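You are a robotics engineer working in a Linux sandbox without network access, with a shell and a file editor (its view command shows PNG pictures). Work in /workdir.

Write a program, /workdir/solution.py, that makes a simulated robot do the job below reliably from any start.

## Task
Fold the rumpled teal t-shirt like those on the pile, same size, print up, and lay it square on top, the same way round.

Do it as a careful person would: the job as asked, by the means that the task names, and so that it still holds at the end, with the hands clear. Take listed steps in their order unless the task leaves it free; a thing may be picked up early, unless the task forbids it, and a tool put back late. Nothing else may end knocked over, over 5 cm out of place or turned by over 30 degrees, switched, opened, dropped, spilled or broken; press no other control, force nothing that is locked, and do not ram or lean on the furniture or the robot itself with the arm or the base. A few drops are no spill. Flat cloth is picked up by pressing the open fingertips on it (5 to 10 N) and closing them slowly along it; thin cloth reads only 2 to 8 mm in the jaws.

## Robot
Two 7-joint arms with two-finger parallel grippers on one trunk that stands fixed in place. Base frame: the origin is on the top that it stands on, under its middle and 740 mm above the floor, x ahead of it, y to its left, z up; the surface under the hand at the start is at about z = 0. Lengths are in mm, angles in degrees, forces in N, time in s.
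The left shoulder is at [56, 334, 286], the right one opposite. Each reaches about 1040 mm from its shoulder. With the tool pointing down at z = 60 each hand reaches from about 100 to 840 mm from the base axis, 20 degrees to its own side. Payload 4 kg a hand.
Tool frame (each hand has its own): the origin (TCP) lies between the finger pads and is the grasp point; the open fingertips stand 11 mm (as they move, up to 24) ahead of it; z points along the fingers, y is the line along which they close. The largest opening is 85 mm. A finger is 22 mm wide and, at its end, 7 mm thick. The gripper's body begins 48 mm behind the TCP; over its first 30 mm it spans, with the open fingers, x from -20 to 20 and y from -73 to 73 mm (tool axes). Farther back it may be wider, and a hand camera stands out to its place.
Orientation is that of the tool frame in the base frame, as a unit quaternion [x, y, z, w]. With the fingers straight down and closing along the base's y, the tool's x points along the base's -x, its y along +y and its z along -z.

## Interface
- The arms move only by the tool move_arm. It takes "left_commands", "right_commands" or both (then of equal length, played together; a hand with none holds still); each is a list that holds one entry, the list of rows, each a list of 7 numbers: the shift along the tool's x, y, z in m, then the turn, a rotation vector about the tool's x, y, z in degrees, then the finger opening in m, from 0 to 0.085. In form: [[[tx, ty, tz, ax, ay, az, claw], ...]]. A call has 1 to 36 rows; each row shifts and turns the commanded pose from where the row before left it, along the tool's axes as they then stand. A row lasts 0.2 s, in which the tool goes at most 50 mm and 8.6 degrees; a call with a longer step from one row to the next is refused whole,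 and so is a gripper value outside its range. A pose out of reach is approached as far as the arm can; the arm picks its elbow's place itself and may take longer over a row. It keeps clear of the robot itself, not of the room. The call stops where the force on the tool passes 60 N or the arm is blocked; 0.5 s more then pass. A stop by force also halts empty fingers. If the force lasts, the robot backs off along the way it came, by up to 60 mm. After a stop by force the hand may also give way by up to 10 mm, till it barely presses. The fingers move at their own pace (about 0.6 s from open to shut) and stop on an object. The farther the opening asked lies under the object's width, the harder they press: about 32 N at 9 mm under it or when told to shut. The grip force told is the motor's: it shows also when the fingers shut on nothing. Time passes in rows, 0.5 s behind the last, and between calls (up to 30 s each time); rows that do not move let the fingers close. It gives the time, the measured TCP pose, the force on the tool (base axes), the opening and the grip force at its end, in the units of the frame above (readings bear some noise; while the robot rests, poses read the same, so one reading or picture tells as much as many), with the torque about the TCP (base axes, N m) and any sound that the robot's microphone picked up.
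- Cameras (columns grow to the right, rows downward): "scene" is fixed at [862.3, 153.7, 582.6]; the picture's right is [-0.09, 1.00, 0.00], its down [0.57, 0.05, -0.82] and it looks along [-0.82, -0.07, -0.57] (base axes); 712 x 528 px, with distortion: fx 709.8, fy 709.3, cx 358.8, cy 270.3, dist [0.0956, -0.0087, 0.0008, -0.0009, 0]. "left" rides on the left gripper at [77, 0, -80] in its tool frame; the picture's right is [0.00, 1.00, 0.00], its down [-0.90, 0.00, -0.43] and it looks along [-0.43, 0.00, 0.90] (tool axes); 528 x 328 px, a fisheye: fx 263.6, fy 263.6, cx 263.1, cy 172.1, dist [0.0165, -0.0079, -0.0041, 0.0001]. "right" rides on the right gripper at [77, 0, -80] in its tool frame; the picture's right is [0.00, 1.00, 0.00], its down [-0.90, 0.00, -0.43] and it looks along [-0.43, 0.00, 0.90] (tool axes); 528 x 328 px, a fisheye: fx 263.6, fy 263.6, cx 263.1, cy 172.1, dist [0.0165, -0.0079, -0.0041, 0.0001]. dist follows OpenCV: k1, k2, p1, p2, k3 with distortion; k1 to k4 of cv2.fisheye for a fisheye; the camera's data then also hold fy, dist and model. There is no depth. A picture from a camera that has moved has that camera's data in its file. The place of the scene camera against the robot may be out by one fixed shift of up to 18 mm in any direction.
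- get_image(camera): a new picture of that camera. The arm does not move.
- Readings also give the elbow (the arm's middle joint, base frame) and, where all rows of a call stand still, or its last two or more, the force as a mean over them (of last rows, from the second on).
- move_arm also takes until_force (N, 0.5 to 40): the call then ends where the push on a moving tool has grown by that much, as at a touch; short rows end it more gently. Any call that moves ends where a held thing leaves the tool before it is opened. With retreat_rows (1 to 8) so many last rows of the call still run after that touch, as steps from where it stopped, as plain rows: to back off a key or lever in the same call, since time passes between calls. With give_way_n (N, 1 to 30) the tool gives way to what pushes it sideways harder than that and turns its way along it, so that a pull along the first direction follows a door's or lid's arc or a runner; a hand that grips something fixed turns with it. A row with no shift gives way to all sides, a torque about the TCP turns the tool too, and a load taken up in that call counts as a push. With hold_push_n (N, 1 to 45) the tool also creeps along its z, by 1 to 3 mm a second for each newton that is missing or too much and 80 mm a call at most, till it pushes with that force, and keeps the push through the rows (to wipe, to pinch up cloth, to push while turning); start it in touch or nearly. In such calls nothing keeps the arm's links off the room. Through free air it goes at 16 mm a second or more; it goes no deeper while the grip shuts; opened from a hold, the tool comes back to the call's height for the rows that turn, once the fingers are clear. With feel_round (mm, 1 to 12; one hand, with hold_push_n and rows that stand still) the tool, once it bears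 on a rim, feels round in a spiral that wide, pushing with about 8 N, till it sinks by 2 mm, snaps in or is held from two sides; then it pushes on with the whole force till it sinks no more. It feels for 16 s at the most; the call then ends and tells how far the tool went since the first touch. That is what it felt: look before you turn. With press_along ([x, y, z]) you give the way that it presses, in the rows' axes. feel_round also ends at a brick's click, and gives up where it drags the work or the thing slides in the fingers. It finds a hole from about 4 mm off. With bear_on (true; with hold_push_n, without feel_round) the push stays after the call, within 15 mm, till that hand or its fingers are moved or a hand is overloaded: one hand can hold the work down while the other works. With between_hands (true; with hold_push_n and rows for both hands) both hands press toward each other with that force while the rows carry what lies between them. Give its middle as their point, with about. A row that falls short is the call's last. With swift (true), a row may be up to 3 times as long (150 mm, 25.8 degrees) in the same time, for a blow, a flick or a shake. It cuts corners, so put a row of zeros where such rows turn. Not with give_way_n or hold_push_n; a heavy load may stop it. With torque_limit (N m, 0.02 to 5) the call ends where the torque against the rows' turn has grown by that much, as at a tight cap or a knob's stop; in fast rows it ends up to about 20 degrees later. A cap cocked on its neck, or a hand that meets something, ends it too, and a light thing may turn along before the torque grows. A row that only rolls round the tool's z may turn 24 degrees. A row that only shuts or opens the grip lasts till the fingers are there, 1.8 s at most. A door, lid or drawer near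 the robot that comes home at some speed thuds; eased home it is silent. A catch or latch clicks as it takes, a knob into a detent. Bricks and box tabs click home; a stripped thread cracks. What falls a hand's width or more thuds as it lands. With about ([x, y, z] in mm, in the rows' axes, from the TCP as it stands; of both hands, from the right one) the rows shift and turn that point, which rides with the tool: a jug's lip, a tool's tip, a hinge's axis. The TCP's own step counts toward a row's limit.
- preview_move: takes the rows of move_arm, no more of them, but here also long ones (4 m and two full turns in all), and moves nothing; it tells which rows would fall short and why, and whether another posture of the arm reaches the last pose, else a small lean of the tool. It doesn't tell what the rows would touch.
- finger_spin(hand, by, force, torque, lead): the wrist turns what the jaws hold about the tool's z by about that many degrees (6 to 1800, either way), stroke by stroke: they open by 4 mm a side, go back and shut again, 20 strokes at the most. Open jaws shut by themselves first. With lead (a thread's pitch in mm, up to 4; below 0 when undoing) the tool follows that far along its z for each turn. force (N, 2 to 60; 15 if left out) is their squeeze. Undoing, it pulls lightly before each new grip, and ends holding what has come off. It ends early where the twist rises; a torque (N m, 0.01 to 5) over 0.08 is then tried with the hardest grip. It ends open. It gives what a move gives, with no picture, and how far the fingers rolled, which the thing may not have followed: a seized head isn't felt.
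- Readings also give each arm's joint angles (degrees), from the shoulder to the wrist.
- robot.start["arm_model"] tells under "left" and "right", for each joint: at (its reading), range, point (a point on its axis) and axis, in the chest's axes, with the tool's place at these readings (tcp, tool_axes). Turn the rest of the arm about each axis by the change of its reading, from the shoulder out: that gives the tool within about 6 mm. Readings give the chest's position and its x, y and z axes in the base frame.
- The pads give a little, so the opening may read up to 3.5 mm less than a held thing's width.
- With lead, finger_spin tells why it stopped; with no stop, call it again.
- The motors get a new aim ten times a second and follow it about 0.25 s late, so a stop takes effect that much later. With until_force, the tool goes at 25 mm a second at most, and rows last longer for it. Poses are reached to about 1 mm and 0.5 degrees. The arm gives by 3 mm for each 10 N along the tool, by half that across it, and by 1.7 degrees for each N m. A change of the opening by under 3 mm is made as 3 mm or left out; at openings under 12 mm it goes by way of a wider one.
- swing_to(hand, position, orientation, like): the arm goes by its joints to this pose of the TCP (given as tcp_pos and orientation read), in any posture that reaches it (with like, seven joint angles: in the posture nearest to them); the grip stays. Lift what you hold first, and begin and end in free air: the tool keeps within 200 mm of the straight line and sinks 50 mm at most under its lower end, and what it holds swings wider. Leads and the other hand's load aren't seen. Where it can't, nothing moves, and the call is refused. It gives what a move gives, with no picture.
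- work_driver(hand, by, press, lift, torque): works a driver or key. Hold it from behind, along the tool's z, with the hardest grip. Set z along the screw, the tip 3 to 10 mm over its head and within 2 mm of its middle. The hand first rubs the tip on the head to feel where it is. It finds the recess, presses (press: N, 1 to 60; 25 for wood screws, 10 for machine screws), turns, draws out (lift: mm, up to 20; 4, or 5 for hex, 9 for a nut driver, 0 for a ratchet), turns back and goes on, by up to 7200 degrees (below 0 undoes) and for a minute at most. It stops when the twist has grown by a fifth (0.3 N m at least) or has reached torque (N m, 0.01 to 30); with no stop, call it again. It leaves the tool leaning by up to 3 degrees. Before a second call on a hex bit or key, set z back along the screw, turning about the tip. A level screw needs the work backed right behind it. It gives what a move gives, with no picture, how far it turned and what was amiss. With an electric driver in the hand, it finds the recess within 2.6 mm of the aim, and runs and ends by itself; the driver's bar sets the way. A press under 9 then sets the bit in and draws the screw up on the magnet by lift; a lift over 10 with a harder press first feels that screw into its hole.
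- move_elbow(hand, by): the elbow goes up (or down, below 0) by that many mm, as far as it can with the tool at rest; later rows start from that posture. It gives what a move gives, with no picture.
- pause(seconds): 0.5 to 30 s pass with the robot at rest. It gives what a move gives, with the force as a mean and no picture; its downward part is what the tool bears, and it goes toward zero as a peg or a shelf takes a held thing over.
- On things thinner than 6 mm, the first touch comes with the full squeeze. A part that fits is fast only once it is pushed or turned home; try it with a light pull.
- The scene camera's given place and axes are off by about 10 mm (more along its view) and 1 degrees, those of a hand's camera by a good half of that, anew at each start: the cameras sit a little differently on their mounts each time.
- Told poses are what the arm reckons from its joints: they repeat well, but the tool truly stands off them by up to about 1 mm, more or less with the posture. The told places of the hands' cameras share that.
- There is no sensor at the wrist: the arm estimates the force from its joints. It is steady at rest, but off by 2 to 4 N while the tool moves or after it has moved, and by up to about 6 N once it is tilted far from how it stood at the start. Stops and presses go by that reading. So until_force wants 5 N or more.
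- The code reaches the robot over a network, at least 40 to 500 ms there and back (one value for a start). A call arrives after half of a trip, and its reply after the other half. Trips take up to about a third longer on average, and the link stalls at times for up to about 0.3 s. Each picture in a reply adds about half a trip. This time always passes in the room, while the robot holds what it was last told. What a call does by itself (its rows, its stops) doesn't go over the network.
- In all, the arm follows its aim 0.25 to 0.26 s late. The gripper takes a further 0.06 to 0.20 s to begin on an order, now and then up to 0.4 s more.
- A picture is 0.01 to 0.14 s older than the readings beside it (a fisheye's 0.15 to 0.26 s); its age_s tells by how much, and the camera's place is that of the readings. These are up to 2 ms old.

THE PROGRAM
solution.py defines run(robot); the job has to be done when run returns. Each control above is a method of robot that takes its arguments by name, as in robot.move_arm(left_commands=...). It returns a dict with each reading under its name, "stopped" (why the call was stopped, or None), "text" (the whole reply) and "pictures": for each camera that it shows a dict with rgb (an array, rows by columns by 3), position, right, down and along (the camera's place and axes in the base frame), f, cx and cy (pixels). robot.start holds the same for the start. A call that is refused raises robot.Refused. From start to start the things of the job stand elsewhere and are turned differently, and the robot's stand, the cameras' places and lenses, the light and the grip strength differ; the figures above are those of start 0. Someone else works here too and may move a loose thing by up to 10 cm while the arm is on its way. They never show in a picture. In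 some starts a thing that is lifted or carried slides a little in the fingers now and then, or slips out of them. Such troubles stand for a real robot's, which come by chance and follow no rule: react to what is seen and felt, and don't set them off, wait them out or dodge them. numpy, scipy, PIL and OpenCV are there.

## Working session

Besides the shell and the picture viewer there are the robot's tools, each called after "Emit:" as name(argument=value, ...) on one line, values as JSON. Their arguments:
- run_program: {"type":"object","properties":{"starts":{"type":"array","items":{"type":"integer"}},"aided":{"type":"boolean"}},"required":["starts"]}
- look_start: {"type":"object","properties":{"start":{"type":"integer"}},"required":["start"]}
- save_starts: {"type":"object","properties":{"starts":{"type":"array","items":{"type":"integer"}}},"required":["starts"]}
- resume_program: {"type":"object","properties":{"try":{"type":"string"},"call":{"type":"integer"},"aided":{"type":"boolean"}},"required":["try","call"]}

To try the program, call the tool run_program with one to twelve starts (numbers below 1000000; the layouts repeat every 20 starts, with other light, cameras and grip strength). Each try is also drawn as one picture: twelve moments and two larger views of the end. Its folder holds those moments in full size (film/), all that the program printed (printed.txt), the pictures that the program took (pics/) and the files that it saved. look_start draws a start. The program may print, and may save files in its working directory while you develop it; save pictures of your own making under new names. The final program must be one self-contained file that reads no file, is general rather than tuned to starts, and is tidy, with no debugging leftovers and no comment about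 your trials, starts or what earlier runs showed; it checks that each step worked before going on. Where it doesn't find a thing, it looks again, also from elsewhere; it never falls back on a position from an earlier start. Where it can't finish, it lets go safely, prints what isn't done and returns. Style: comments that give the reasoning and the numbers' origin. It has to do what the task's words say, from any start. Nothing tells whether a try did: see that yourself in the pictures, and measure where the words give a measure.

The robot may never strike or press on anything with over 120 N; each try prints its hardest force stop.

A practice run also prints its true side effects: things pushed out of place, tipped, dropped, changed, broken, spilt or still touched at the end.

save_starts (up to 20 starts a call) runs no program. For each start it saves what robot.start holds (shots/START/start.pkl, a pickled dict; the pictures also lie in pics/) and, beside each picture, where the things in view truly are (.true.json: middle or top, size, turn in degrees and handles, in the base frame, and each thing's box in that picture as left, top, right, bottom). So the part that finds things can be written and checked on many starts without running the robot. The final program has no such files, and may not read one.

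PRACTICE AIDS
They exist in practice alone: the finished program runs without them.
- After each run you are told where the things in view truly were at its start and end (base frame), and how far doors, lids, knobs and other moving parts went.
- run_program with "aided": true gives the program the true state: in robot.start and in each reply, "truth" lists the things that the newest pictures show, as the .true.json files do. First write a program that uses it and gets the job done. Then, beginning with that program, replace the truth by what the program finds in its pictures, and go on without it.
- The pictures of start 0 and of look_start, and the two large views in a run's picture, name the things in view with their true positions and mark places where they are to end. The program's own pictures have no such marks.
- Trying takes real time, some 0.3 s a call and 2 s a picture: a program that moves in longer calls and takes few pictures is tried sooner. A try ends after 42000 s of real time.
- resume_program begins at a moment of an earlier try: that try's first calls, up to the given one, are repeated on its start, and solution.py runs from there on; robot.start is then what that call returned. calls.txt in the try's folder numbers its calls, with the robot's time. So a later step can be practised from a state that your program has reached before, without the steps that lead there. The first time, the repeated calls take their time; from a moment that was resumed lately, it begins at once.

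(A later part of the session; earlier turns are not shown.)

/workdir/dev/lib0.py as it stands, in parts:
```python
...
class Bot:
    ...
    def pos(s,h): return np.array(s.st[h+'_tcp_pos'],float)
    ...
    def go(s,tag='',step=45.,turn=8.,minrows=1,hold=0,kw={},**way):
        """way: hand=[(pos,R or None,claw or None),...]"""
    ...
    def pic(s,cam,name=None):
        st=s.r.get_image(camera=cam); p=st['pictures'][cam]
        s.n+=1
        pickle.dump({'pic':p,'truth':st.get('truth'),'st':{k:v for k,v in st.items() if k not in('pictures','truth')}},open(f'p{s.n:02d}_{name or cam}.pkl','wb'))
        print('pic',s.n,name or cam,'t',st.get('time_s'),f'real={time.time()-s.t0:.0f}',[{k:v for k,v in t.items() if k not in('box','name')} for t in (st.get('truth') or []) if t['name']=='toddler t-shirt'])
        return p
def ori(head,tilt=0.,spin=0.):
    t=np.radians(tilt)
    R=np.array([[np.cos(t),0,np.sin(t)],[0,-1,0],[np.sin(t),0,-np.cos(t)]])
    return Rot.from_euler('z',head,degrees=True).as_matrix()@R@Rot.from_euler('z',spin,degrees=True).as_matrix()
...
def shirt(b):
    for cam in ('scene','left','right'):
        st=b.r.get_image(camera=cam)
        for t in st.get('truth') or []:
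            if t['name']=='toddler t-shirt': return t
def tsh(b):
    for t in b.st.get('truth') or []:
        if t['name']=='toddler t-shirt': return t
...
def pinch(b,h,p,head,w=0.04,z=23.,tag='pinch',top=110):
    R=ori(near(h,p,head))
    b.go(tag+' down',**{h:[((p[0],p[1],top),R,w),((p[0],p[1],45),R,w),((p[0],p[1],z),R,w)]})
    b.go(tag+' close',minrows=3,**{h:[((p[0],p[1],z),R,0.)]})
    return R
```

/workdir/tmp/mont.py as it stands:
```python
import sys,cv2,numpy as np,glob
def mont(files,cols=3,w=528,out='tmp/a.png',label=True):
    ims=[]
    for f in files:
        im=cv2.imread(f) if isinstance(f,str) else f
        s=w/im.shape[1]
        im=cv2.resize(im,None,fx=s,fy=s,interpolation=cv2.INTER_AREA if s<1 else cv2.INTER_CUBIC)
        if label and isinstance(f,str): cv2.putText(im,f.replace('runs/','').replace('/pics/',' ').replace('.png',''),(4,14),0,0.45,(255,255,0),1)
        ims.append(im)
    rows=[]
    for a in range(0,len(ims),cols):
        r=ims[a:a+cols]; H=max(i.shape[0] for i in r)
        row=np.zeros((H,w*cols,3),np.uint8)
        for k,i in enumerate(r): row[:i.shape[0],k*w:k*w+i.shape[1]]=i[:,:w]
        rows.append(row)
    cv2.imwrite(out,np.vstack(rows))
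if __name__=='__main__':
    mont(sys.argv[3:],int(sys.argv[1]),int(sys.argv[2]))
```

View /workdir/tmp/a.png

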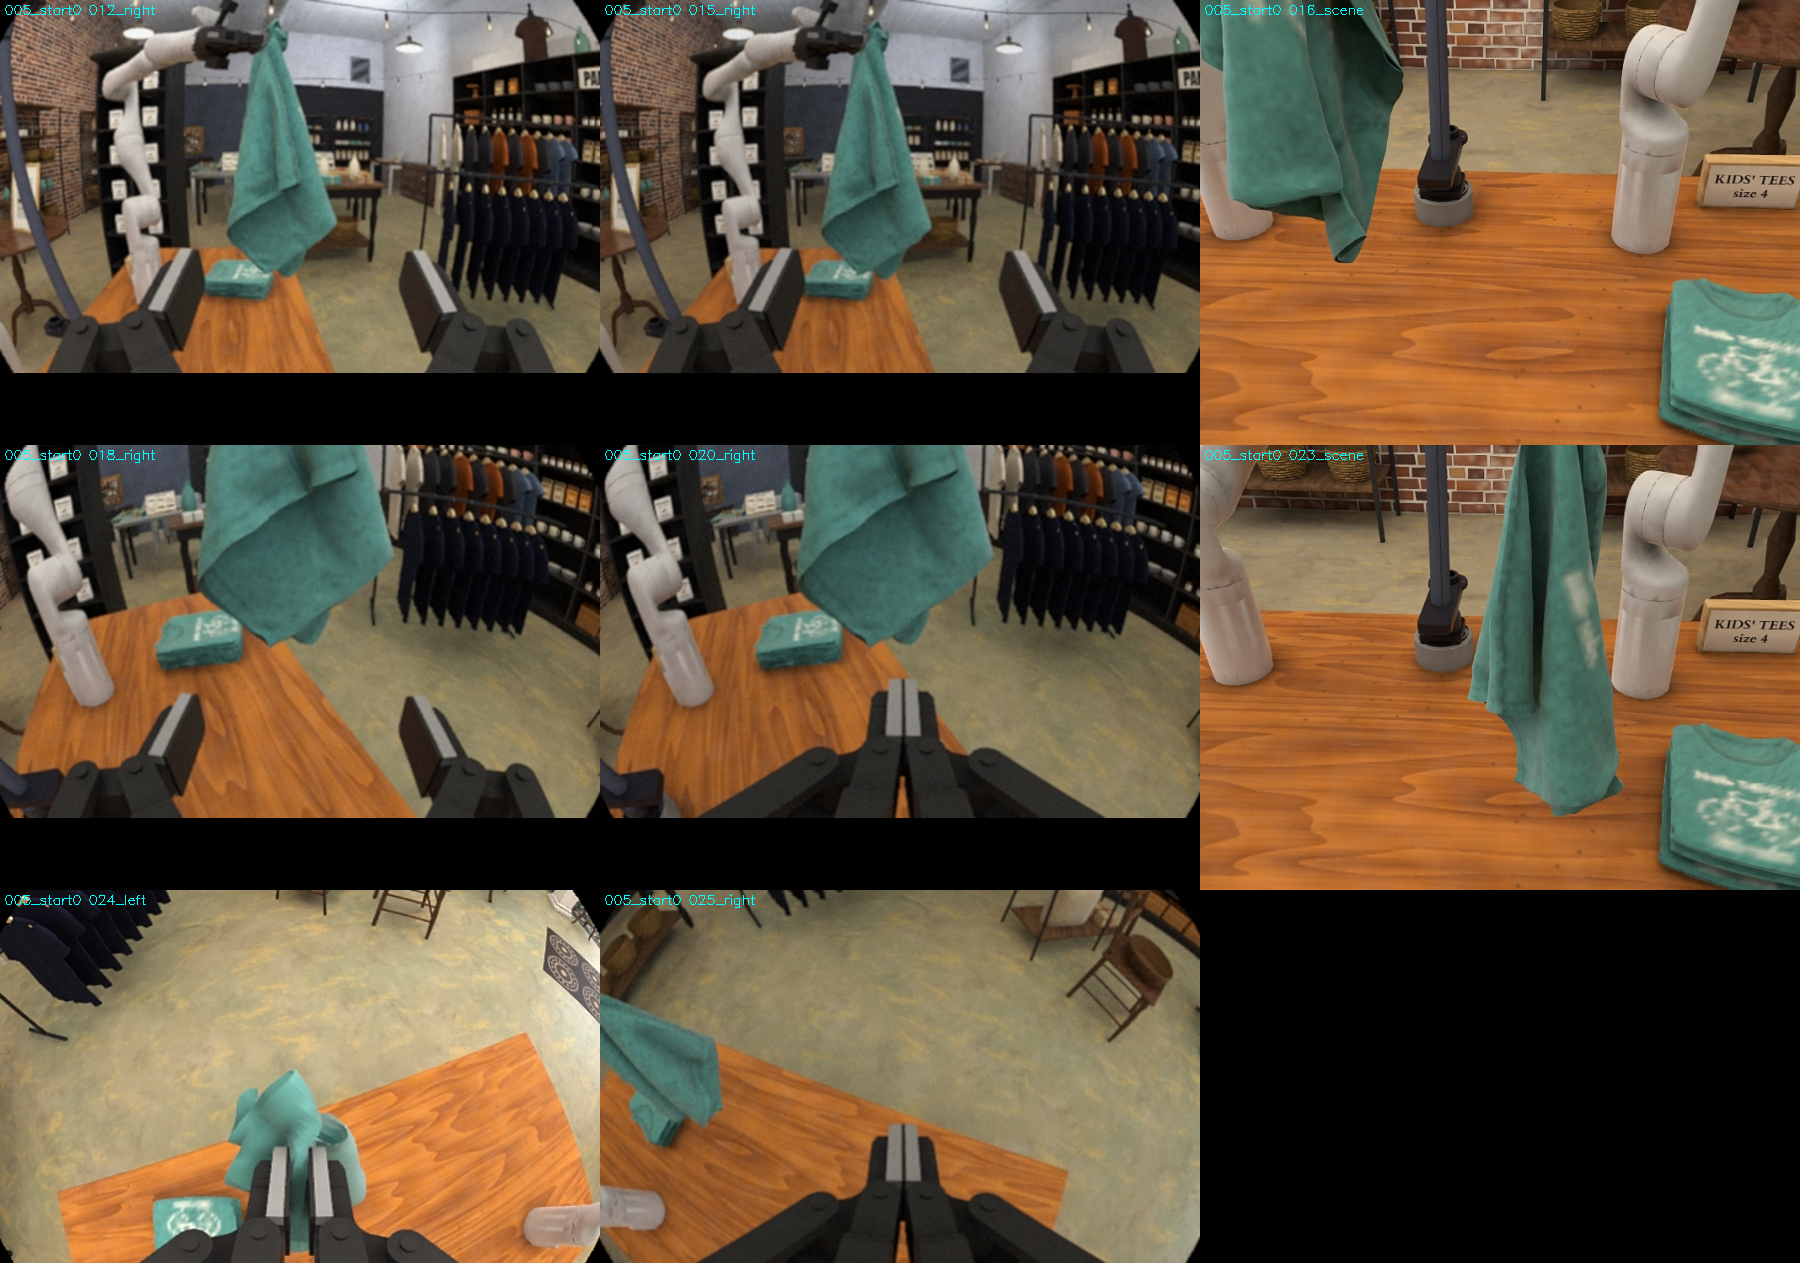

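```bash
cd /workdir; cat > tmp/kin.py <<'EOF'
import numpy as np, pickle, re
from scipy.spatial.transform import Rotation as Rot
def fk(m,q):
    R=np.eye(3); t=np.zeros(3); pts=[]; axs=[]
    for p,a,q0,qi in zip(m['point'],m['axis'],m['at'],q):
        p=np.array(p);a=np.array(a)/np.linalg.norm(a)
        pts.append(R@p+t); axs.append(R@a)
        Ri=Rot.from_rotvec(a*np.radians(qi-q0)).as_matrix()
        t=R@(p-Ri@p)+t; R=R@Ri
    off=np.array([0,0,285.9])
    return R@np.array(m['tcp'])+t+off, R@np.array(m['tool_axes']).T, np.array(pts)+off, np.array(axs)
if __name__=='__main__':
    np.set_printoptions(precision=1,suppress=True)
    s=pickle.load(open('shots/0/start.pkl','rb'))
    for h in ('left','right'):
        m=s['arm_model'][h]
        p,R,pts,axs=fk(m,[0]*7); print(h,p,R.round(2)); print(pts); print(axs.round(2))
    print(fk(s['arm_model']['right'],[-80.3, 33.8, -54.1, 144.9, -73.0, 59.4, 159.1])[0],'vs 354.9, -194.2, 330.6')
    print(fk(s['arm_model']['left'],[22.3, 33.4, -5.5, 130.7, 11.3, 16.0, -76.2])[0],'vs 344.9, 187.3, 26.7')
EOF
python3 tmp/kin.py; grep -A2 "pinch" runs/004_start{17,13,2}/printed.txt | cut -c1-220
```

```text
left [  59.9  328.7 1330.6] [[-1. -0.  0.]
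 [ 0. -1. -0.]
 [ 0.  0.  1.]]
[[  60.   330.   157.6]
 [  60.   335.4  285.9]
 [  60.   341.7  496.3]
 [  59.9  335.3  706.7]
 [  59.9  329.   915.2]
 [  59.9  328.8 1021.1]
 [  59.9  328.7 1188.5]]
[[ 0.  0. -1.]
 [ 0.  1.  0.]
 [-0.  0.  1.]
 [ 0.  1. -0.]
 [-0.  0.  1.]
 [ 0.  1. -0.]
 [ 0. -0.  1.]]
right [  60.2 -328.6 1330.6] [[-1.  0.  0.]
 [-0. -1.  0.]
 [ 0. -0.  1.]]
[[  60.  -330.   157.6]
 [  60.1 -335.4  285.9]
 [  60.  -341.8  496.3]
 [  60.  -335.4  706.7]
 [  60.  -329.   915.1]
 [  60.1 -328.8 1021.1]
 [  60.1 -328.6 1188.5]]
[[ 0.  0.  1.]
 [-0.  1.  0.]
 [-0. -0. -1.]
 [-0.  1. -0.]
 [-0. -0. -1.]
 [-0.  1. -0.]
 [-0. -0. -1.]]
[ 354.8 -193.9  330.5] vs 354.9, -194.2, 330.6
[344.6 187.5  26.6] vs 344.9, 187.3, 26.7
runs/004_start17/printed.txt:[pinch down] t=18.9 real=19 stop=None
runs/004_start17/printed.txt-     left [369.5, 116.9, 25.8] F [-1.5, 0.2, 6.1] w 40.9 0.5 q [24.2, 37.7, -14.0, 119.7, 20.8, 24.7, -14.9]
runs/004_start17/printed.txt-     right [430.1, -449.9, 329.8] F [-0.3, 1.3, -0.4] w 85.1 0.1 q [-4.0, 10.8, 17.6, 90.6, -3.5, 78.9, 22.1]
--
runs/004_start17/printed.txt:[pinch close] t=21.0 real=56 stop=None
runs/004_start17/printed.txt-     left [369.1, 115.2, 27.3] F [-2.0, -1.4, 14.2] w 6.8 28.9 q [24.1, 37.4, -14.3, 120.0, 20.7, 24.3, -14.8]
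runs/004_start17/printed.txt-     right [430.1, -449.9, 329.8] F [-0.2, 1.3, -0.4] w 85.1 0.1 q [-4.0, 10.8, 17.6, 90.6, -3.5, 78.9, 22.1]
--
runs/004_start13/printed.txt:[pinch down] t=23.4 real=24 stop=None
runs/004_start13/printed.txt-     left [385.2, -315.7, 27.9] F [-0.7, -1.0, 3.0] w 40.1 0.7 q [64.4, 77.9, 10.2, 18.7, -10.5, 83.9, -53.3]
runs/004_start13/printed.txt-     right [430.5, -555.8, 329.7] F [0.4, 0.0, 1.8] w 85.2 0.1 q [-11.0, 17.7, 28.8, 82.8, -8.5, 81.6, 39.9]
--
runs/004_start13/printed.txt:[pinch close] t=25.2 real=48 stop=None
runs/004_start13/printed.txt-     left [386.9, -316.7, 28.2] F [-0.2, 0.7, 10.3] w 4.1 44.0 q [64.7, 77.2, 10.4, 20.2, -10.1, 82.4, -53.0]
runs/004_start13/printed.txt-     right [430.4, -555.8, 329.7] F [0.4, 0.0, 1.7] w 85.2 0.2 q [-11.0, 17.7, 28.8, 82.8, -8.5, 81.6, 39.9]
--
runs/004_start2/printed.txt:[pinch down] t=22.5 real=25 stop=None
runs/004_start2/printed.txt-     left [371.6, -246.8, 61.8] F [0.6, 0.7, 0.1] w 30.4 0.2 q [65.2, 60.5, 9.7, 52.4, -9.1, 67.8, -57.0]
runs/004_start2/printed.txt-     right [430.1, -596.5, 329.9] F [0.4, -0.8, -0.4] w 85.1 0.2 q [-11.5, 21.9, 37.1, 78.6, -13.0, 83.7, 47.9]
--
runs/004_start2/printed.txt:[pinch close] t=23.8 real=40 stop=None
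runs/004_start2/printed.txt-     left [371.4, -246.5, 61.6] F [0.2, 1.4, -0.5] w 3.8 7.9 q [65.1, 60.1, 9.6, 53.4, -9.1, 66.8, -56.9]
runs/004_start2/printed.txt-     right [430.0, -596.5, 330.0] F [0.5, -0.9, -0.4] w 85.1 0.1 q [-11.5, 21.9, 37.1, 78.6, -13.0, 83.7, 47.9]
```

```bash
cd /workdir; cat > dev/e4.py <<'EOF'
def run(robot):
    b=Bot(robot); b.claw['left']=0.
    b.go('lower',right=[((400,-420,330),ori(0,10),0.04)],left=[((330,-170,470),ori(-55,35),None)])
    b.go('drag',left=[((330,-150,400),None,None),((330,230,130),ori(-20,0),None)])
    t=tsh(b) or shirt(b); oc=np.array(t['own_corners']); c=np.array(t['centre'])
    b.pic('right');b.pic('scene')
    p=oc[2,:2]; d=b.pos('left')[:2]-p; d/=np.linalg.norm(d); p=p+d*12
    pinch(b,'right',p,np.degrees(np.arctan2(d[1],d[0])),z=25)
    b.go('spread',left=[((400,170,200),ori(-45,0),None),((480,170,400),ori(-45,20),None)],right=[((400,-200,200),ori(45,0),None),((480,-210,400),ori(45,20),None)],hold=2)
    b.pic('scene');b.pic('left')
    b.go('lay',left=[((500,170,300),ori(-45,10),None),((170,170,40),ori(-45,-15),None)],right=[((500,-210,300),ori(45,10),None),((170,-210,40),ori(45,-15),None)])
    b.go('open',left=[(None,None,0.04),((170,170,140),None,None),((300,330,400),ori(-30,10),0.085)],right=[(None,None,0.04),((170,-210,140),None,None),((330,-60,450),ori(0,25),0.085)])
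    b.pic('scene');b.pic('right')
EOF
cat dev/lib0.py dev/e4.py > solution.py
cat > tmp/last.sh <<'EOF'
d=${1:-$(ls -d runs/* | tail -1)}; echo $d; cat $d/printed.txt | grep -v "joints allow a turn[^,]*, -[0-9.]*\]\"\]$" | sed -e "s/'corners'.*'top_z'/top/" -e 's/\.0\([],]\)/\1/g' | cut -c1-230; python3 tmp/mont.py 3 600 $(ls $d/pics/*.png | grep -v 000_)
EOF
```

```text
(no output)
```

Emit:
resume_program(try="004_start0", call=6, aided=true)

```text
start 0: the program ran to its end; ended at 51 s after 13 calls; force stops 0; side effects: none; picture: runs/006_start0/film.png
truly, at the start (base frame, mm): toddler t-shirt middle [400.0, 119.0, 26.0], its own corners (two of the hem, then the upper outer ends) [[383.0, 126.0, 1.0], [413.0, 67.0, 1.0], [432.0, 29.0, 5.0], [339.0, 196.0, 1.0]], the middle of its top edge [393.0, 4.0, 1.0], 24% lying open; folded toddler t-shirt middle [341.0, 417.0, 52.0], turned 77.0 degrees; folded toddler t-shirt middle [332.0, 427.0, 31.0], turned 78.0 degrees; folded toddler t-shirt middle [337.0, 419.0, 10.0], turned 76.0 degrees
truly, at the end (base frame, mm): toddler t-shirt middle [226.0, 16.0, 7.0], its own corners (two of the hem, then the upper outer ends) [[239.0, -77.0, 7.0], [137.0, -233.0, 14.0], [450.0, -79.0, 5.0], [188.0, 184.0, 5.0]], the middle of its top edge [334.0, 159.0, 2.0], 70% lying open; folded toddler t-shirt middle [341.0, 417.0, 52.0], turned 77.0 degrees; folded toddler t-shirt middle [332.0, 427.0, 31.0], turned 78.0 degrees; folded toddler t-shirt middle [337.0, 419.0, 10.0], turned 76.0 degrees
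59.0, -220.0, 356.0], [479.0, -95.0, 66.0], [500.0, 158.0, 354.0]], 'lies_open': 0.2, 'neck': [470.0, 143.0, 172.0]}]
pic 4 left t None real=205 [{'centre': [480.0, 7.0, 280.0], 'corners': [[455.0, 188.0, 352.0], [459.0, -220.0, 356.0], [485.0, -215.0, 360.0], [501.0, 192.0, 363.0]], 'top_z': 394.0, 'own_corners': [[524.0, -82.0, 290.0], [459.0, -220.0, 356.0], [470.0, -96.0, 66.0], [500.0, 158.0, 354.0]], 'lies_open': 0.2, 'neck': [470.0, 142.0, 172.0]}]
[lay] t=46.6 real=250 stop=None
     left [170.8, 170.6, 39.1] F [2.2, -0.3, -0.3] w 6.4 5.5 q [50.5, 30.8, -2.1, 138.7, -1.7, 25.2, -5.5]
     right [170.3, -210.5, 39.4] F [-0.6, 2.0, 2.6] w 2.4 7.3 q [28.4, 32.6, -23.7, 143.2, 27.8, 24.4, -32.6]
     ["left joints allow a turn about the tool's z of: [280.0, -250.0]", "right joints allow a turn about the tool's z of: [220.0, -290.0]"]
     {'centre': [226.0, 15.0, 8.0], 'corners': [[301.0, 199.0, 16.0], [142.0, 203.0, 21.0], [129.0, -231.0, 12.0], [449.0, -89.0, 5.0]], 'top_z': 34.0, 'own_corners': [[239.0, -79.0, 7.0], [135.0, -229.0, 22.0], [450.0, -79.0, 5.0], [186.0, 184.0, 4.0]], 'lies_open': 0.69, 'neck': [333.0, 159.0, 2.0]}
[open] t=50.5 real=271 stop=None
     left [299.2, 330.5, 400.1] F [0.9, -1.1, -1.0] w 85.1 0.1 q [33.7, -20.3, 25.3, 104.4, 4.9, 84.7, 20.7]
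     right [328.9, -59.4, 450.4] F [-2.1, -2.0, 0.4] w 85.1 0.0 q [10.5, -0.1, -51.3, 85.6, 22.0, 82.6, -62.6]
     ["left joints allow a turn about the tool's z of: [220.0, -220.0]", "right joints allow a turn about the tool's z of: [110.0, -230.0]"]
     {'centre': [226.0, 16.0, 7.0], 'corners': [[302.0, 200.0, 15.0], [143.0, 205.0, 16.0], [130.0, -232.0, 4.0], [449.0, -89.0, 5.0]], 'top_z': 33.0, 'own_corners': [[239.0, -77.0, 7.0], [137.0, -233.0, 14.0], [450.0, -79.0, 5.0], [188.0, 184.0, 5.0]], 'lies_open': 0.7, 'neck': [334.0, 159.0, 2.0]}
pic 5 scene t None real=272 [{'centre': [226.0, 16.0, 7.0], 'corners': [[302.0, 200.0, 15.0], [143.0, 205.0, 16.0], [130.0, -232.0, 4.0], [449.0, -89.0, 5.0]], 'top_z': 33.0, 'own_corners': [[239.0, -77.0, 7.0], [137.0, -233.0, 14.0], [450.0, -79.0, 5.0], [188.0, 184.0, 5.0]], 'lies_open': 0.7, 'neck': [334.0, 159.0, 2.0]}]
pic 6 right t None real=273 [{'centre': [226.0, 16.0, 7.0], 'corners': [[302.0, 200.0, 15.0], [143.0, 205.0, 16.0], [130.0, -232.0, 4.0], [449.0, -89.0, 5.0]], 'top_z': 33.0, 'own_corners': [[239.0, -77.0, 7.0], [137.0, -233.0, 14.0], [450.0, -79.0, 5.0], [188.0, 184.0, 5.0]], 'lies_open': 0.7, 'neck': [334.0, 159.0, 2.0]}]
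```

```bash
cd /workdir; bash tmp/last.sh
```

```text
runs/006_start0
[lower] t=28.9 real=45 stop=None
     left [328.4, -170.2, 471.1] F [0.8, 0.2, -1.6] w 6.4 4.9 q [55.8, 11.1, -11.3, 74.5, 9.6, 60.2, -13.1]
     right [400.5, -419.4, 330.4] F [0.6, 0.7, 1.4] w 40.0 0.1 q [-37.4, -0.3, -19.8, 103.4, -3.2, 67.3, 18.5]
     {'centre': [328, -188, 248], top: 475, 'own_corners': [[375, -254, 210], [294, -209, 46], [317, -186, 32], [356, -189, 435]], 'lies_open': 0.12, 'neck': [320, -133, 243]}
[drag] t=32.4 real=79 stop=None
     left [329.8, 230.2, 130] F [0.4, -0.8, -0.4] w 6.4 5.2 q [26.7, 14, 8.5, 130.1, -4.2, 36.1, 5]
     right [400.6, -419.4, 330.2] F [0.3, 0.8, 1.2] w 40.0 0.0 q [-37.4, -0.3, -19.8, 103.5, -3.2, 67.3, 18.6]
     {'centre': [318, 62, 28], top: 123, 'own_corners': [[398, 21, 25], [308, -143, 13], [317, -129, 2], [337, 234, 79]], 'lies_open': 0.37, 'neck': [256, 85, 3]}
pic 1 right t None real=84 [{'centre': [318, 63, 27], top: 122, 'own_corners': [[398, 21, 25], [309, -143, 13], [317, -129, 2], [337, 235, 78]], 'lies_open': 0.37, 'neck': [256, 85, 3]}]
pic 2 scene t None real=89 [{'centre': [318, 63, 27], top: 122, 'own_corners': [[398, 21, 25], [309, -143, 13], [317, -129, 2], [337, 234, 79]], 'lies_open': 0.37, 'neck': [256, 85, 3]}]
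[pinch down] t=36.9 real=131 stop=None
     left [329.8, 230.1, 129.6] F [0.7, -0.9, -0.3] w 6.4 5.4 q [27, 14.2, 8.6, 130, -3.8, 36.3, 4.5]
     right [315.4, -116, 26.9] F [0.9, 0.1, 7.6] w 40.0 0.6 q [19.7, 37.7, -27.5, 127.2, 43.3, 24.4, 5.8]
     {'centre': [318, 62, 27], top: 122, 'own_corners': [[397, 21, 26], [313, -148, 6], [315, -131, 1], [337, 234, 79]], 'lies_open': 0.38, 'neck': [256, 85, 3]}
[pinch close] t=38.9 real=156 stop=None
     left [329.8, 230.1, 129.6] F [0.7, -0.9, -0.3] w 6.4 5.5 q [27, 14.2, 8.6, 130, -3.8, 36.3, 4.5]
     right [320.2, -115.9, 28.5] F [0.1, 0.9, 15.7] w 2.9 8.0 q [18.9, 37.7, -28, 126.5, 42.7, 25.2, 6.5]
     {'centre': [318, 61, 28], top: 122, 'own_corners': [[394, 18, 30], [315, -150, 3], [314, -134, 1], [337, 234, 79]], 'lies_open': 0.36, 'neck': [254, 83, 2]}
[spread] t=42.3 real=197 stop=None
     left [479.8, 169.7, 400.4] F [-0.1, -1.2, -1.5] w 6.4 5.3 q [17.6, 5.5, 4.4, 86.9, -11.4, 70.7, 33.8]
     right [479.6, -213.5, 393.8] F [-3.2, 0.1, -0.5] w 2.4 8.1 q [-24.6, 6.9, -35.6, 87.9, -7.8, 70.4, 36.1]
     {'centre': [480, 7, 281], top: 394, 'own_corners': [[526, -82, 291], [459, -220, 356], [470, -96, 66], [500, 158, 354]], 'lies_open': 0.21, 'neck': [473, 142, 172]}
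pic 3 scene t None real=200 [{'centre': [481, 7, 280], top: 394, 'own_corners': [[522, -82, 290], [459, -220, 356], [479, -95, 66], [500, 158, 354]], 'lies_open': 0.2, 'neck': [470, 143, 172]}]
pic 4 left t None real=205 [{'centre': [480, 7, 280], top: 394, 'own_corners': [[524, -82, 290], [459, -220, 356], [470, -96, 66], [500, 158, 354]], 'lies_open': 0.2, 'neck': [470, 142, 172]}]
[lay] t=46.6 real=250 stop=None
     left [170.8, 170.6, 39.1] F [2.2, -0.3, -0.3] w 6.4 5.5 q [50.5, 30.8, -2.1, 138.7, -1.7, 25.2, -5.5]
     right [170.3, -210.5, 39.4] F [-0.6, 2, 2.6] w 2.4 7.3 q [28.4, 32.6, -23.7, 143.2, 27.8, 24.4, -32.6]
     {'centre': [226, 15, 8], top: 34, 'own_corners': [[239, -79, 7], [135, -229, 22], [450, -79, 5], [186, 184, 4]], 'lies_open': 0.69, 'neck': [333, 159, 2]}
[open] t=50.5 real=271 stop=None
     left [299.2, 330.5, 400.1] F [0.9, -1.1, -1] w 85.1 0.1 q [33.7, -20.3, 25.3, 104.4, 4.9, 84.7, 20.7]
     right [328.9, -59.4, 450.4] F [-2.1, -2, 0.4] w 85.1 0.0 q [10.5, -0.1, -51.3, 85.6, 22, 82.6, -62.6]
     {'centre': [226, 16, 7], top: 33, 'own_corners': [[239, -77, 7], [137, -233, 14], [450, -79, 5], [188, 184, 5]], 'lies_open': 0.7, 'neck': [334, 159, 2]}
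pic 5 scene t None real=272 [{'centre': [226, 16, 7], top: 33, 'own_corners': [[239, -77, 7], [137, -233, 14], [450, -79, 5], [188, 184, 5]], 'lies_open': 0.7, 'neck': [334, 159, 2]}]
pic 6 right t None real=273 [{'centre': [226, 16, 7], top: 33, 'own_corners': [[239, -77, 7], [137, -233, 14], [450, -79, 5], [188, 184, 5]], 'lies_open': 0.7, 'neck': [334, 159, 2]}]
```

View /workdir/tmp/a.png

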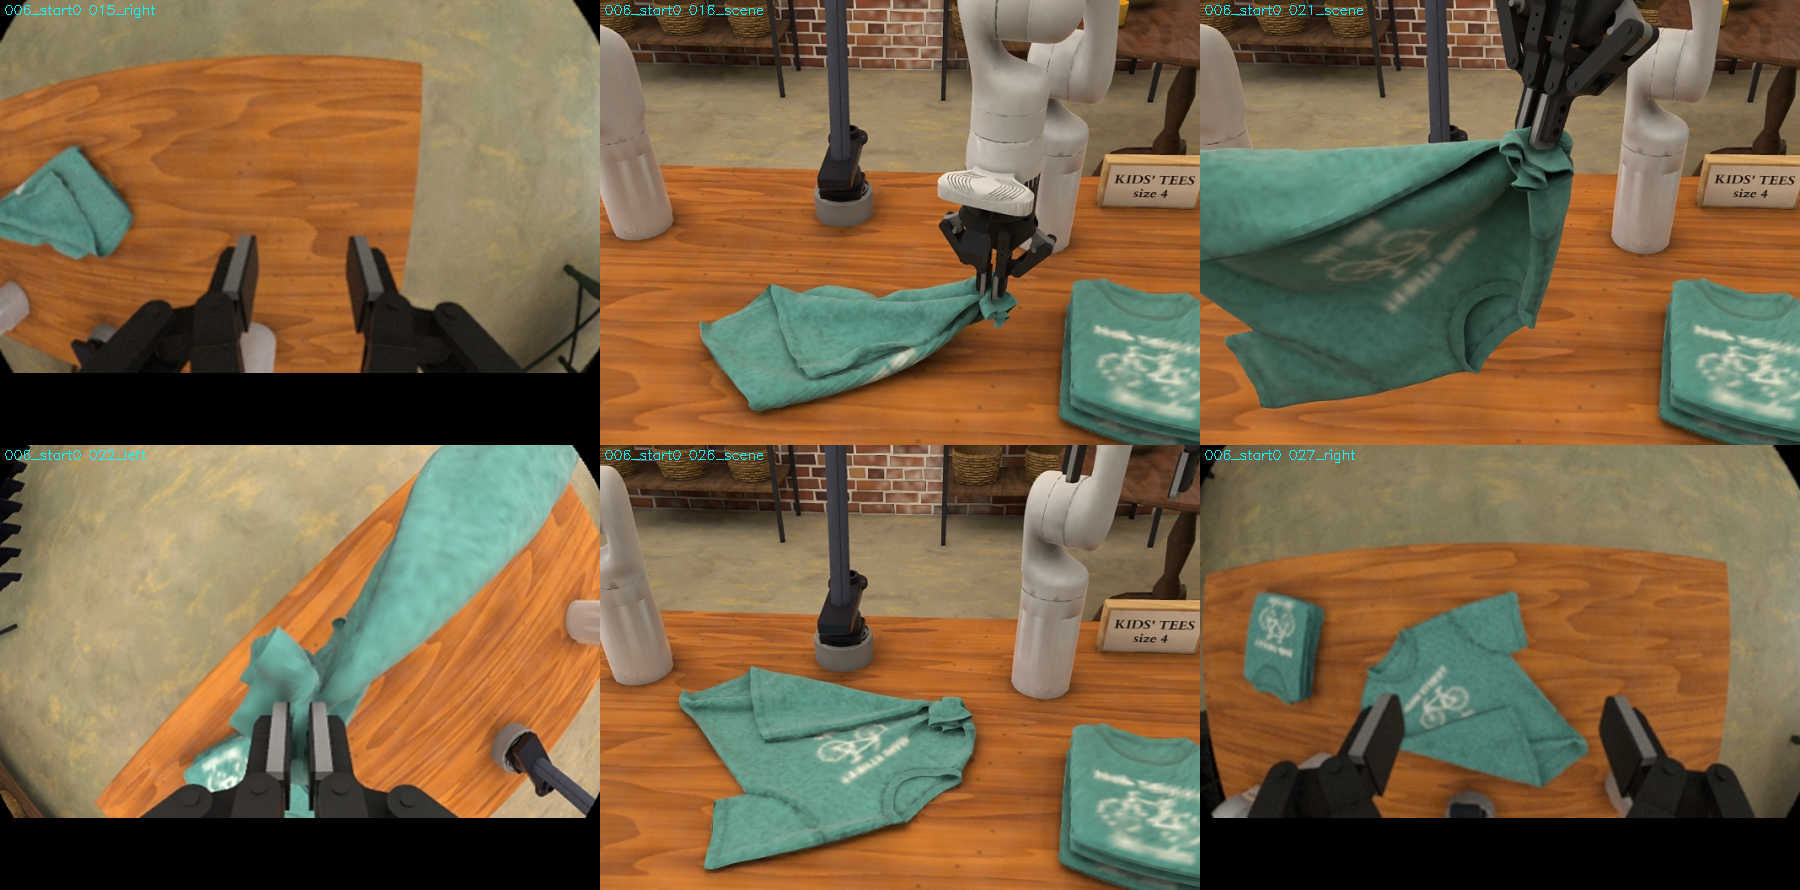

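```bash
cd /workdir; which gcc cc g++ clang; mkdir -p src; cat > src/a_head.py <<'EOF'
"""Fold a rumpled t-shirt like those on the pile and lay it on top of them."""
import itertools
from dataclasses import dataclass, replace

import cv2
import numpy as np
from scipy import ndimage, optimize, spatial
from scipy.spatial.transform import Rotation

HANDS = ("left", "right")
SIDE = {"left": 1, "right": -1}
OTHER = {"left": "right", "right": "left"}


class Trouble(Exception):
    """A step did not come off."""


def unit(v):
    v = np.asarray(v, float)
    return v / max(np.linalg.norm(v), 1e-9)


def toward(degrees):
    return np.array([np.cos(np.radians(degrees)), np.sin(np.radians(degrees))])


def bearing(v):
    return np.degrees(np.arctan2(v[1], v[0]))


def wrap(degrees, period=360.0):
    return (degrees + period / 2) % period - period / 2


def left_of(v):
    return np.array([-v[1], v[0]])


def at(xy, z):
    return np.array([xy[0], xy[1], z], float)
EOF
cat > src/b_arms.py <<'EOF'


# ---------------------------------------------------------------- the arms

@dataclass
class Pose:
    """A hand's pose. heading: the side on which its camera rides; lean: the level
    direction in which the fingers point, as long as their angle from the plumb line."""
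    p: np.ndarray
    heading: float
    lean: np.ndarray
    gap: float

    def axes(self):
        upright = Rotation.from_euler("z", self.heading, degrees=True).as_matrix() * [1, -1, -1]
        tip = Rotation.from_rotvec([self.lean[1], -self.lean[0], 0], degrees=True)
        return tip.as_matrix() @ upright

    def blend(self, other, s):
        return Pose(self.p + (other.p - self.p) * s, self.heading + (other.heading - self.heading) * s,
                    self.lean + (other.lean - self.lean) * s, self.gap + (other.gap - self.gap) * s)


class Arms:
    def __init__(self, robot):
        self.robot = robot
        self.now = robot.start
        self.foot = {h: np.array(robot.start["arm_model"][h]["point"][0][:2]) for h in HANDS}
        self.aim = {}
        for h in HANDS:
            self.sync(h, self.now[h + "_gripper_width"])

    def azimuth(self, h, p):
        return bearing(np.asarray(p)[:2] - self.foot[h])

    def sync(self, h, gap=None):
        axes = Rotation.from_quat(self.now[h + "_orientation"]).as_matrix()
        lean = unit(axes[:2, 2]) * np.degrees(np.arccos(np.clip(-axes[2, 2], -1, 1)))
        upright = Rotation.from_rotvec([-lean[1], lean[0], 0], degrees=True).as_matrix() @ axes
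        p = np.array(self.now[h + "_tcp_pos"], float)
        near = self.aim[h].heading if h in self.aim else self.azimuth(h, p)
        heading = near + wrap(bearing(upright[:, 0]) - near)
        self.aim[h] = Pose(p, heading, lean, min(85.0, self.aim[h].gap if gap is None else gap))

    def rows(self, ways, pace, turn):
        poses = {h: [self.aim[h]] for h in ways}
        for keys in zip(*ways.values()):
            count = 1
            for h, key in zip(ways, keys):
                last = poses[h][-1]
                swing = np.hypot(key.heading - last.heading, np.linalg.norm(key.lean - last.lean))
                count = max(count, np.linalg.norm(key.p - last.p) / pace, swing / turn)
            count = int(np.ceil(count - 1e-6))
            for h, key in zip(ways, keys):
                last = poses[h][-1]
                poses[h] += [last.blend(key, (i + 1) / count) for i in range(count)]
        rows = {}
        for h, chain in poses.items():
            rows[h] = []
            for a, b in zip(chain, chain[1:]):
                back = a.axes().T
                spin = Rotation.from_matrix(back @ b.axes()).as_rotvec(degrees=True)
                rows[h].append([float(v) for v in (*(back @ (b.p - a.p) / 1000), *spin, np.clip(b.gap, 0, 85) / 1000)])
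        return rows, poses

    def play(self, ways, pace=48.0, touching=(), **options):
        swift = pace > 50
        rows, poses = self.rows(ways, pace, 16.0 if swift else 8.0)
        if swift:
            options["swift"] = True
        total = len(next(iter(rows.values())))
        for first in range(0, total, 36):
            self.now = self.robot.move_arm(**{h + "_commands": [r[first:first + 36]] for h, r in rows.items()}, **options)
            short = self.now["stopped"] or "out of reach" in self.now["text"]
            for h in ways:
                self.aim[h] = poses[h][min(first + 36, total)]
                if short or h not in touching:
                    self.sync(h)
            if short:
                return False
        return True

    def swing(self, h, pose):
        az = self.azimuth(h, pose.p)
        like = [-SIDE[h] * az, 15, 0, 90, 0, 60, float(np.clip(-SIDE[h] * (pose.heading - az), -150, 150))]
        self.now = self.robot.swing_to(hand=h, position=pose.p.tolist(), like=[float(q) for q in like],
                                       orientation=Rotation.from_matrix(pose.axes()).as_quat().tolist())
        self.aim[h] = replace(pose, gap=self.aim[h].gap)
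        self.sync(h)
EOF
cat > src/dev.py <<'EOF'


import time as _time, json as _json, re as _re
_T0 = _time.time()
class Spy:
    """Development wrapper that logs every call."""
    def __init__(s, robot):
        s._r = robot; s.start = robot.start; s.Refused = robot.Refused; s.n = 0; s.truth = None; s.pile = None
        s._truth(robot.start)
    def _truth(s, st):
        for t in st.get('truth') or []:
            if t['name'] == 'toddler t-shirt': s.truth = t
            if t['name'].startswith('folded') and t['centre'][2] > 45: s.pile = t
    def __getattr__(s, name):
        f = getattr(s._r, name)
        def call(**kw):
            try:
                st = f(**kw)
            except s.Refused as e:
                print('   REFUSED', name, e); raise
            s.n += 1; s._truth(st)
            extra = [l for l in st['text'].split('\n') if not l.startswith(('left_', 'right_', 'time_s', 'chest', 'pictures')) and 'joints allow a turn' not in l]
            if 'left_tcp_pos' in st and name != 'preview_move':
                out = f"  #{s.n} {name} t={st['time_s']} real={_time.time()-_T0:.0f}"
                for h in ('left', 'right'):
                    if h + '_commands' in kw or kw.get('hand') == h:
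                        out += f" | {h[0]} {np.round(st[h+'_tcp_pos']).astype(int).tolist()} F{np.round(st[h+'_force']).astype(int).tolist()} w{st[h+'_gripper_width']}/{st[h+'_gripper_force']:.0f} q{np.round(st[h+'_joint angles']).astype(int).tolist()}".replace(', ', ',')
                print(out, *extra)
            elif name == 'get_image':
                t = s.truth
                print(f"  #{s.n} image {kw['camera']}", '' if not t else _json.dumps({k: t[k] for k in ('own_corners', 'neck', 'lies_open', 'top_z')}).replace('.0,', ',').replace('.0]', ']').replace(' ', ''))
            else:
                print(f"  #{s.n} {name}", *extra)
            return st
        return call
EOF
cat > dev/e5.py <<'EOF'
def run(robot):
    robot=Spy(robot); arms=Arms(robot)
    def P(h,x,y,z,head,tilt):
        s=SIDE[h]; return Pose(np.array([x,y*s,z],float),head*s,toward(head*s)*tilt,85.)
    order=sorted(HANDS,key=lambda h:-SIDE[h]*arms.aim[h].p[1])
    for h in order: arms.swing(h,P(h,400,330,480,0,22))
    for v in [(420,230,560,-20,22),(330,230,540,-95,22),(340,480,520,70,25),(330,230,300,-30,25),(260,300,330,40,10)]:
        arms.play({h:[P(h,*v)]*3 for h in HANDS},pace=90)
        for h in HANDS: robot.get_image(camera=h)
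    robot.get_image(camera='scene')
EOF
cat src/a_head.py src/b_arms.py src/dev.py dev/e5.py > solution.py
```

```text
which: no gcc in (/usr/local/sbin:/usr/local/bin:/usr/sbin:/usr/bin:/sbin:/bin)
which: no cc in (/usr/local/sbin:/usr/local/bin:/usr/sbin:/usr/bin:/sbin:/bin)
which: no g++ in (/usr/local/sbin:/usr/local/bin:/usr/sbin:/usr/bin:/sbin:/bin)
which: no clang in (/usr/local/sbin:/usr/local/bin:/usr/sbin:/usr/bin:/sbin:/bin)
```

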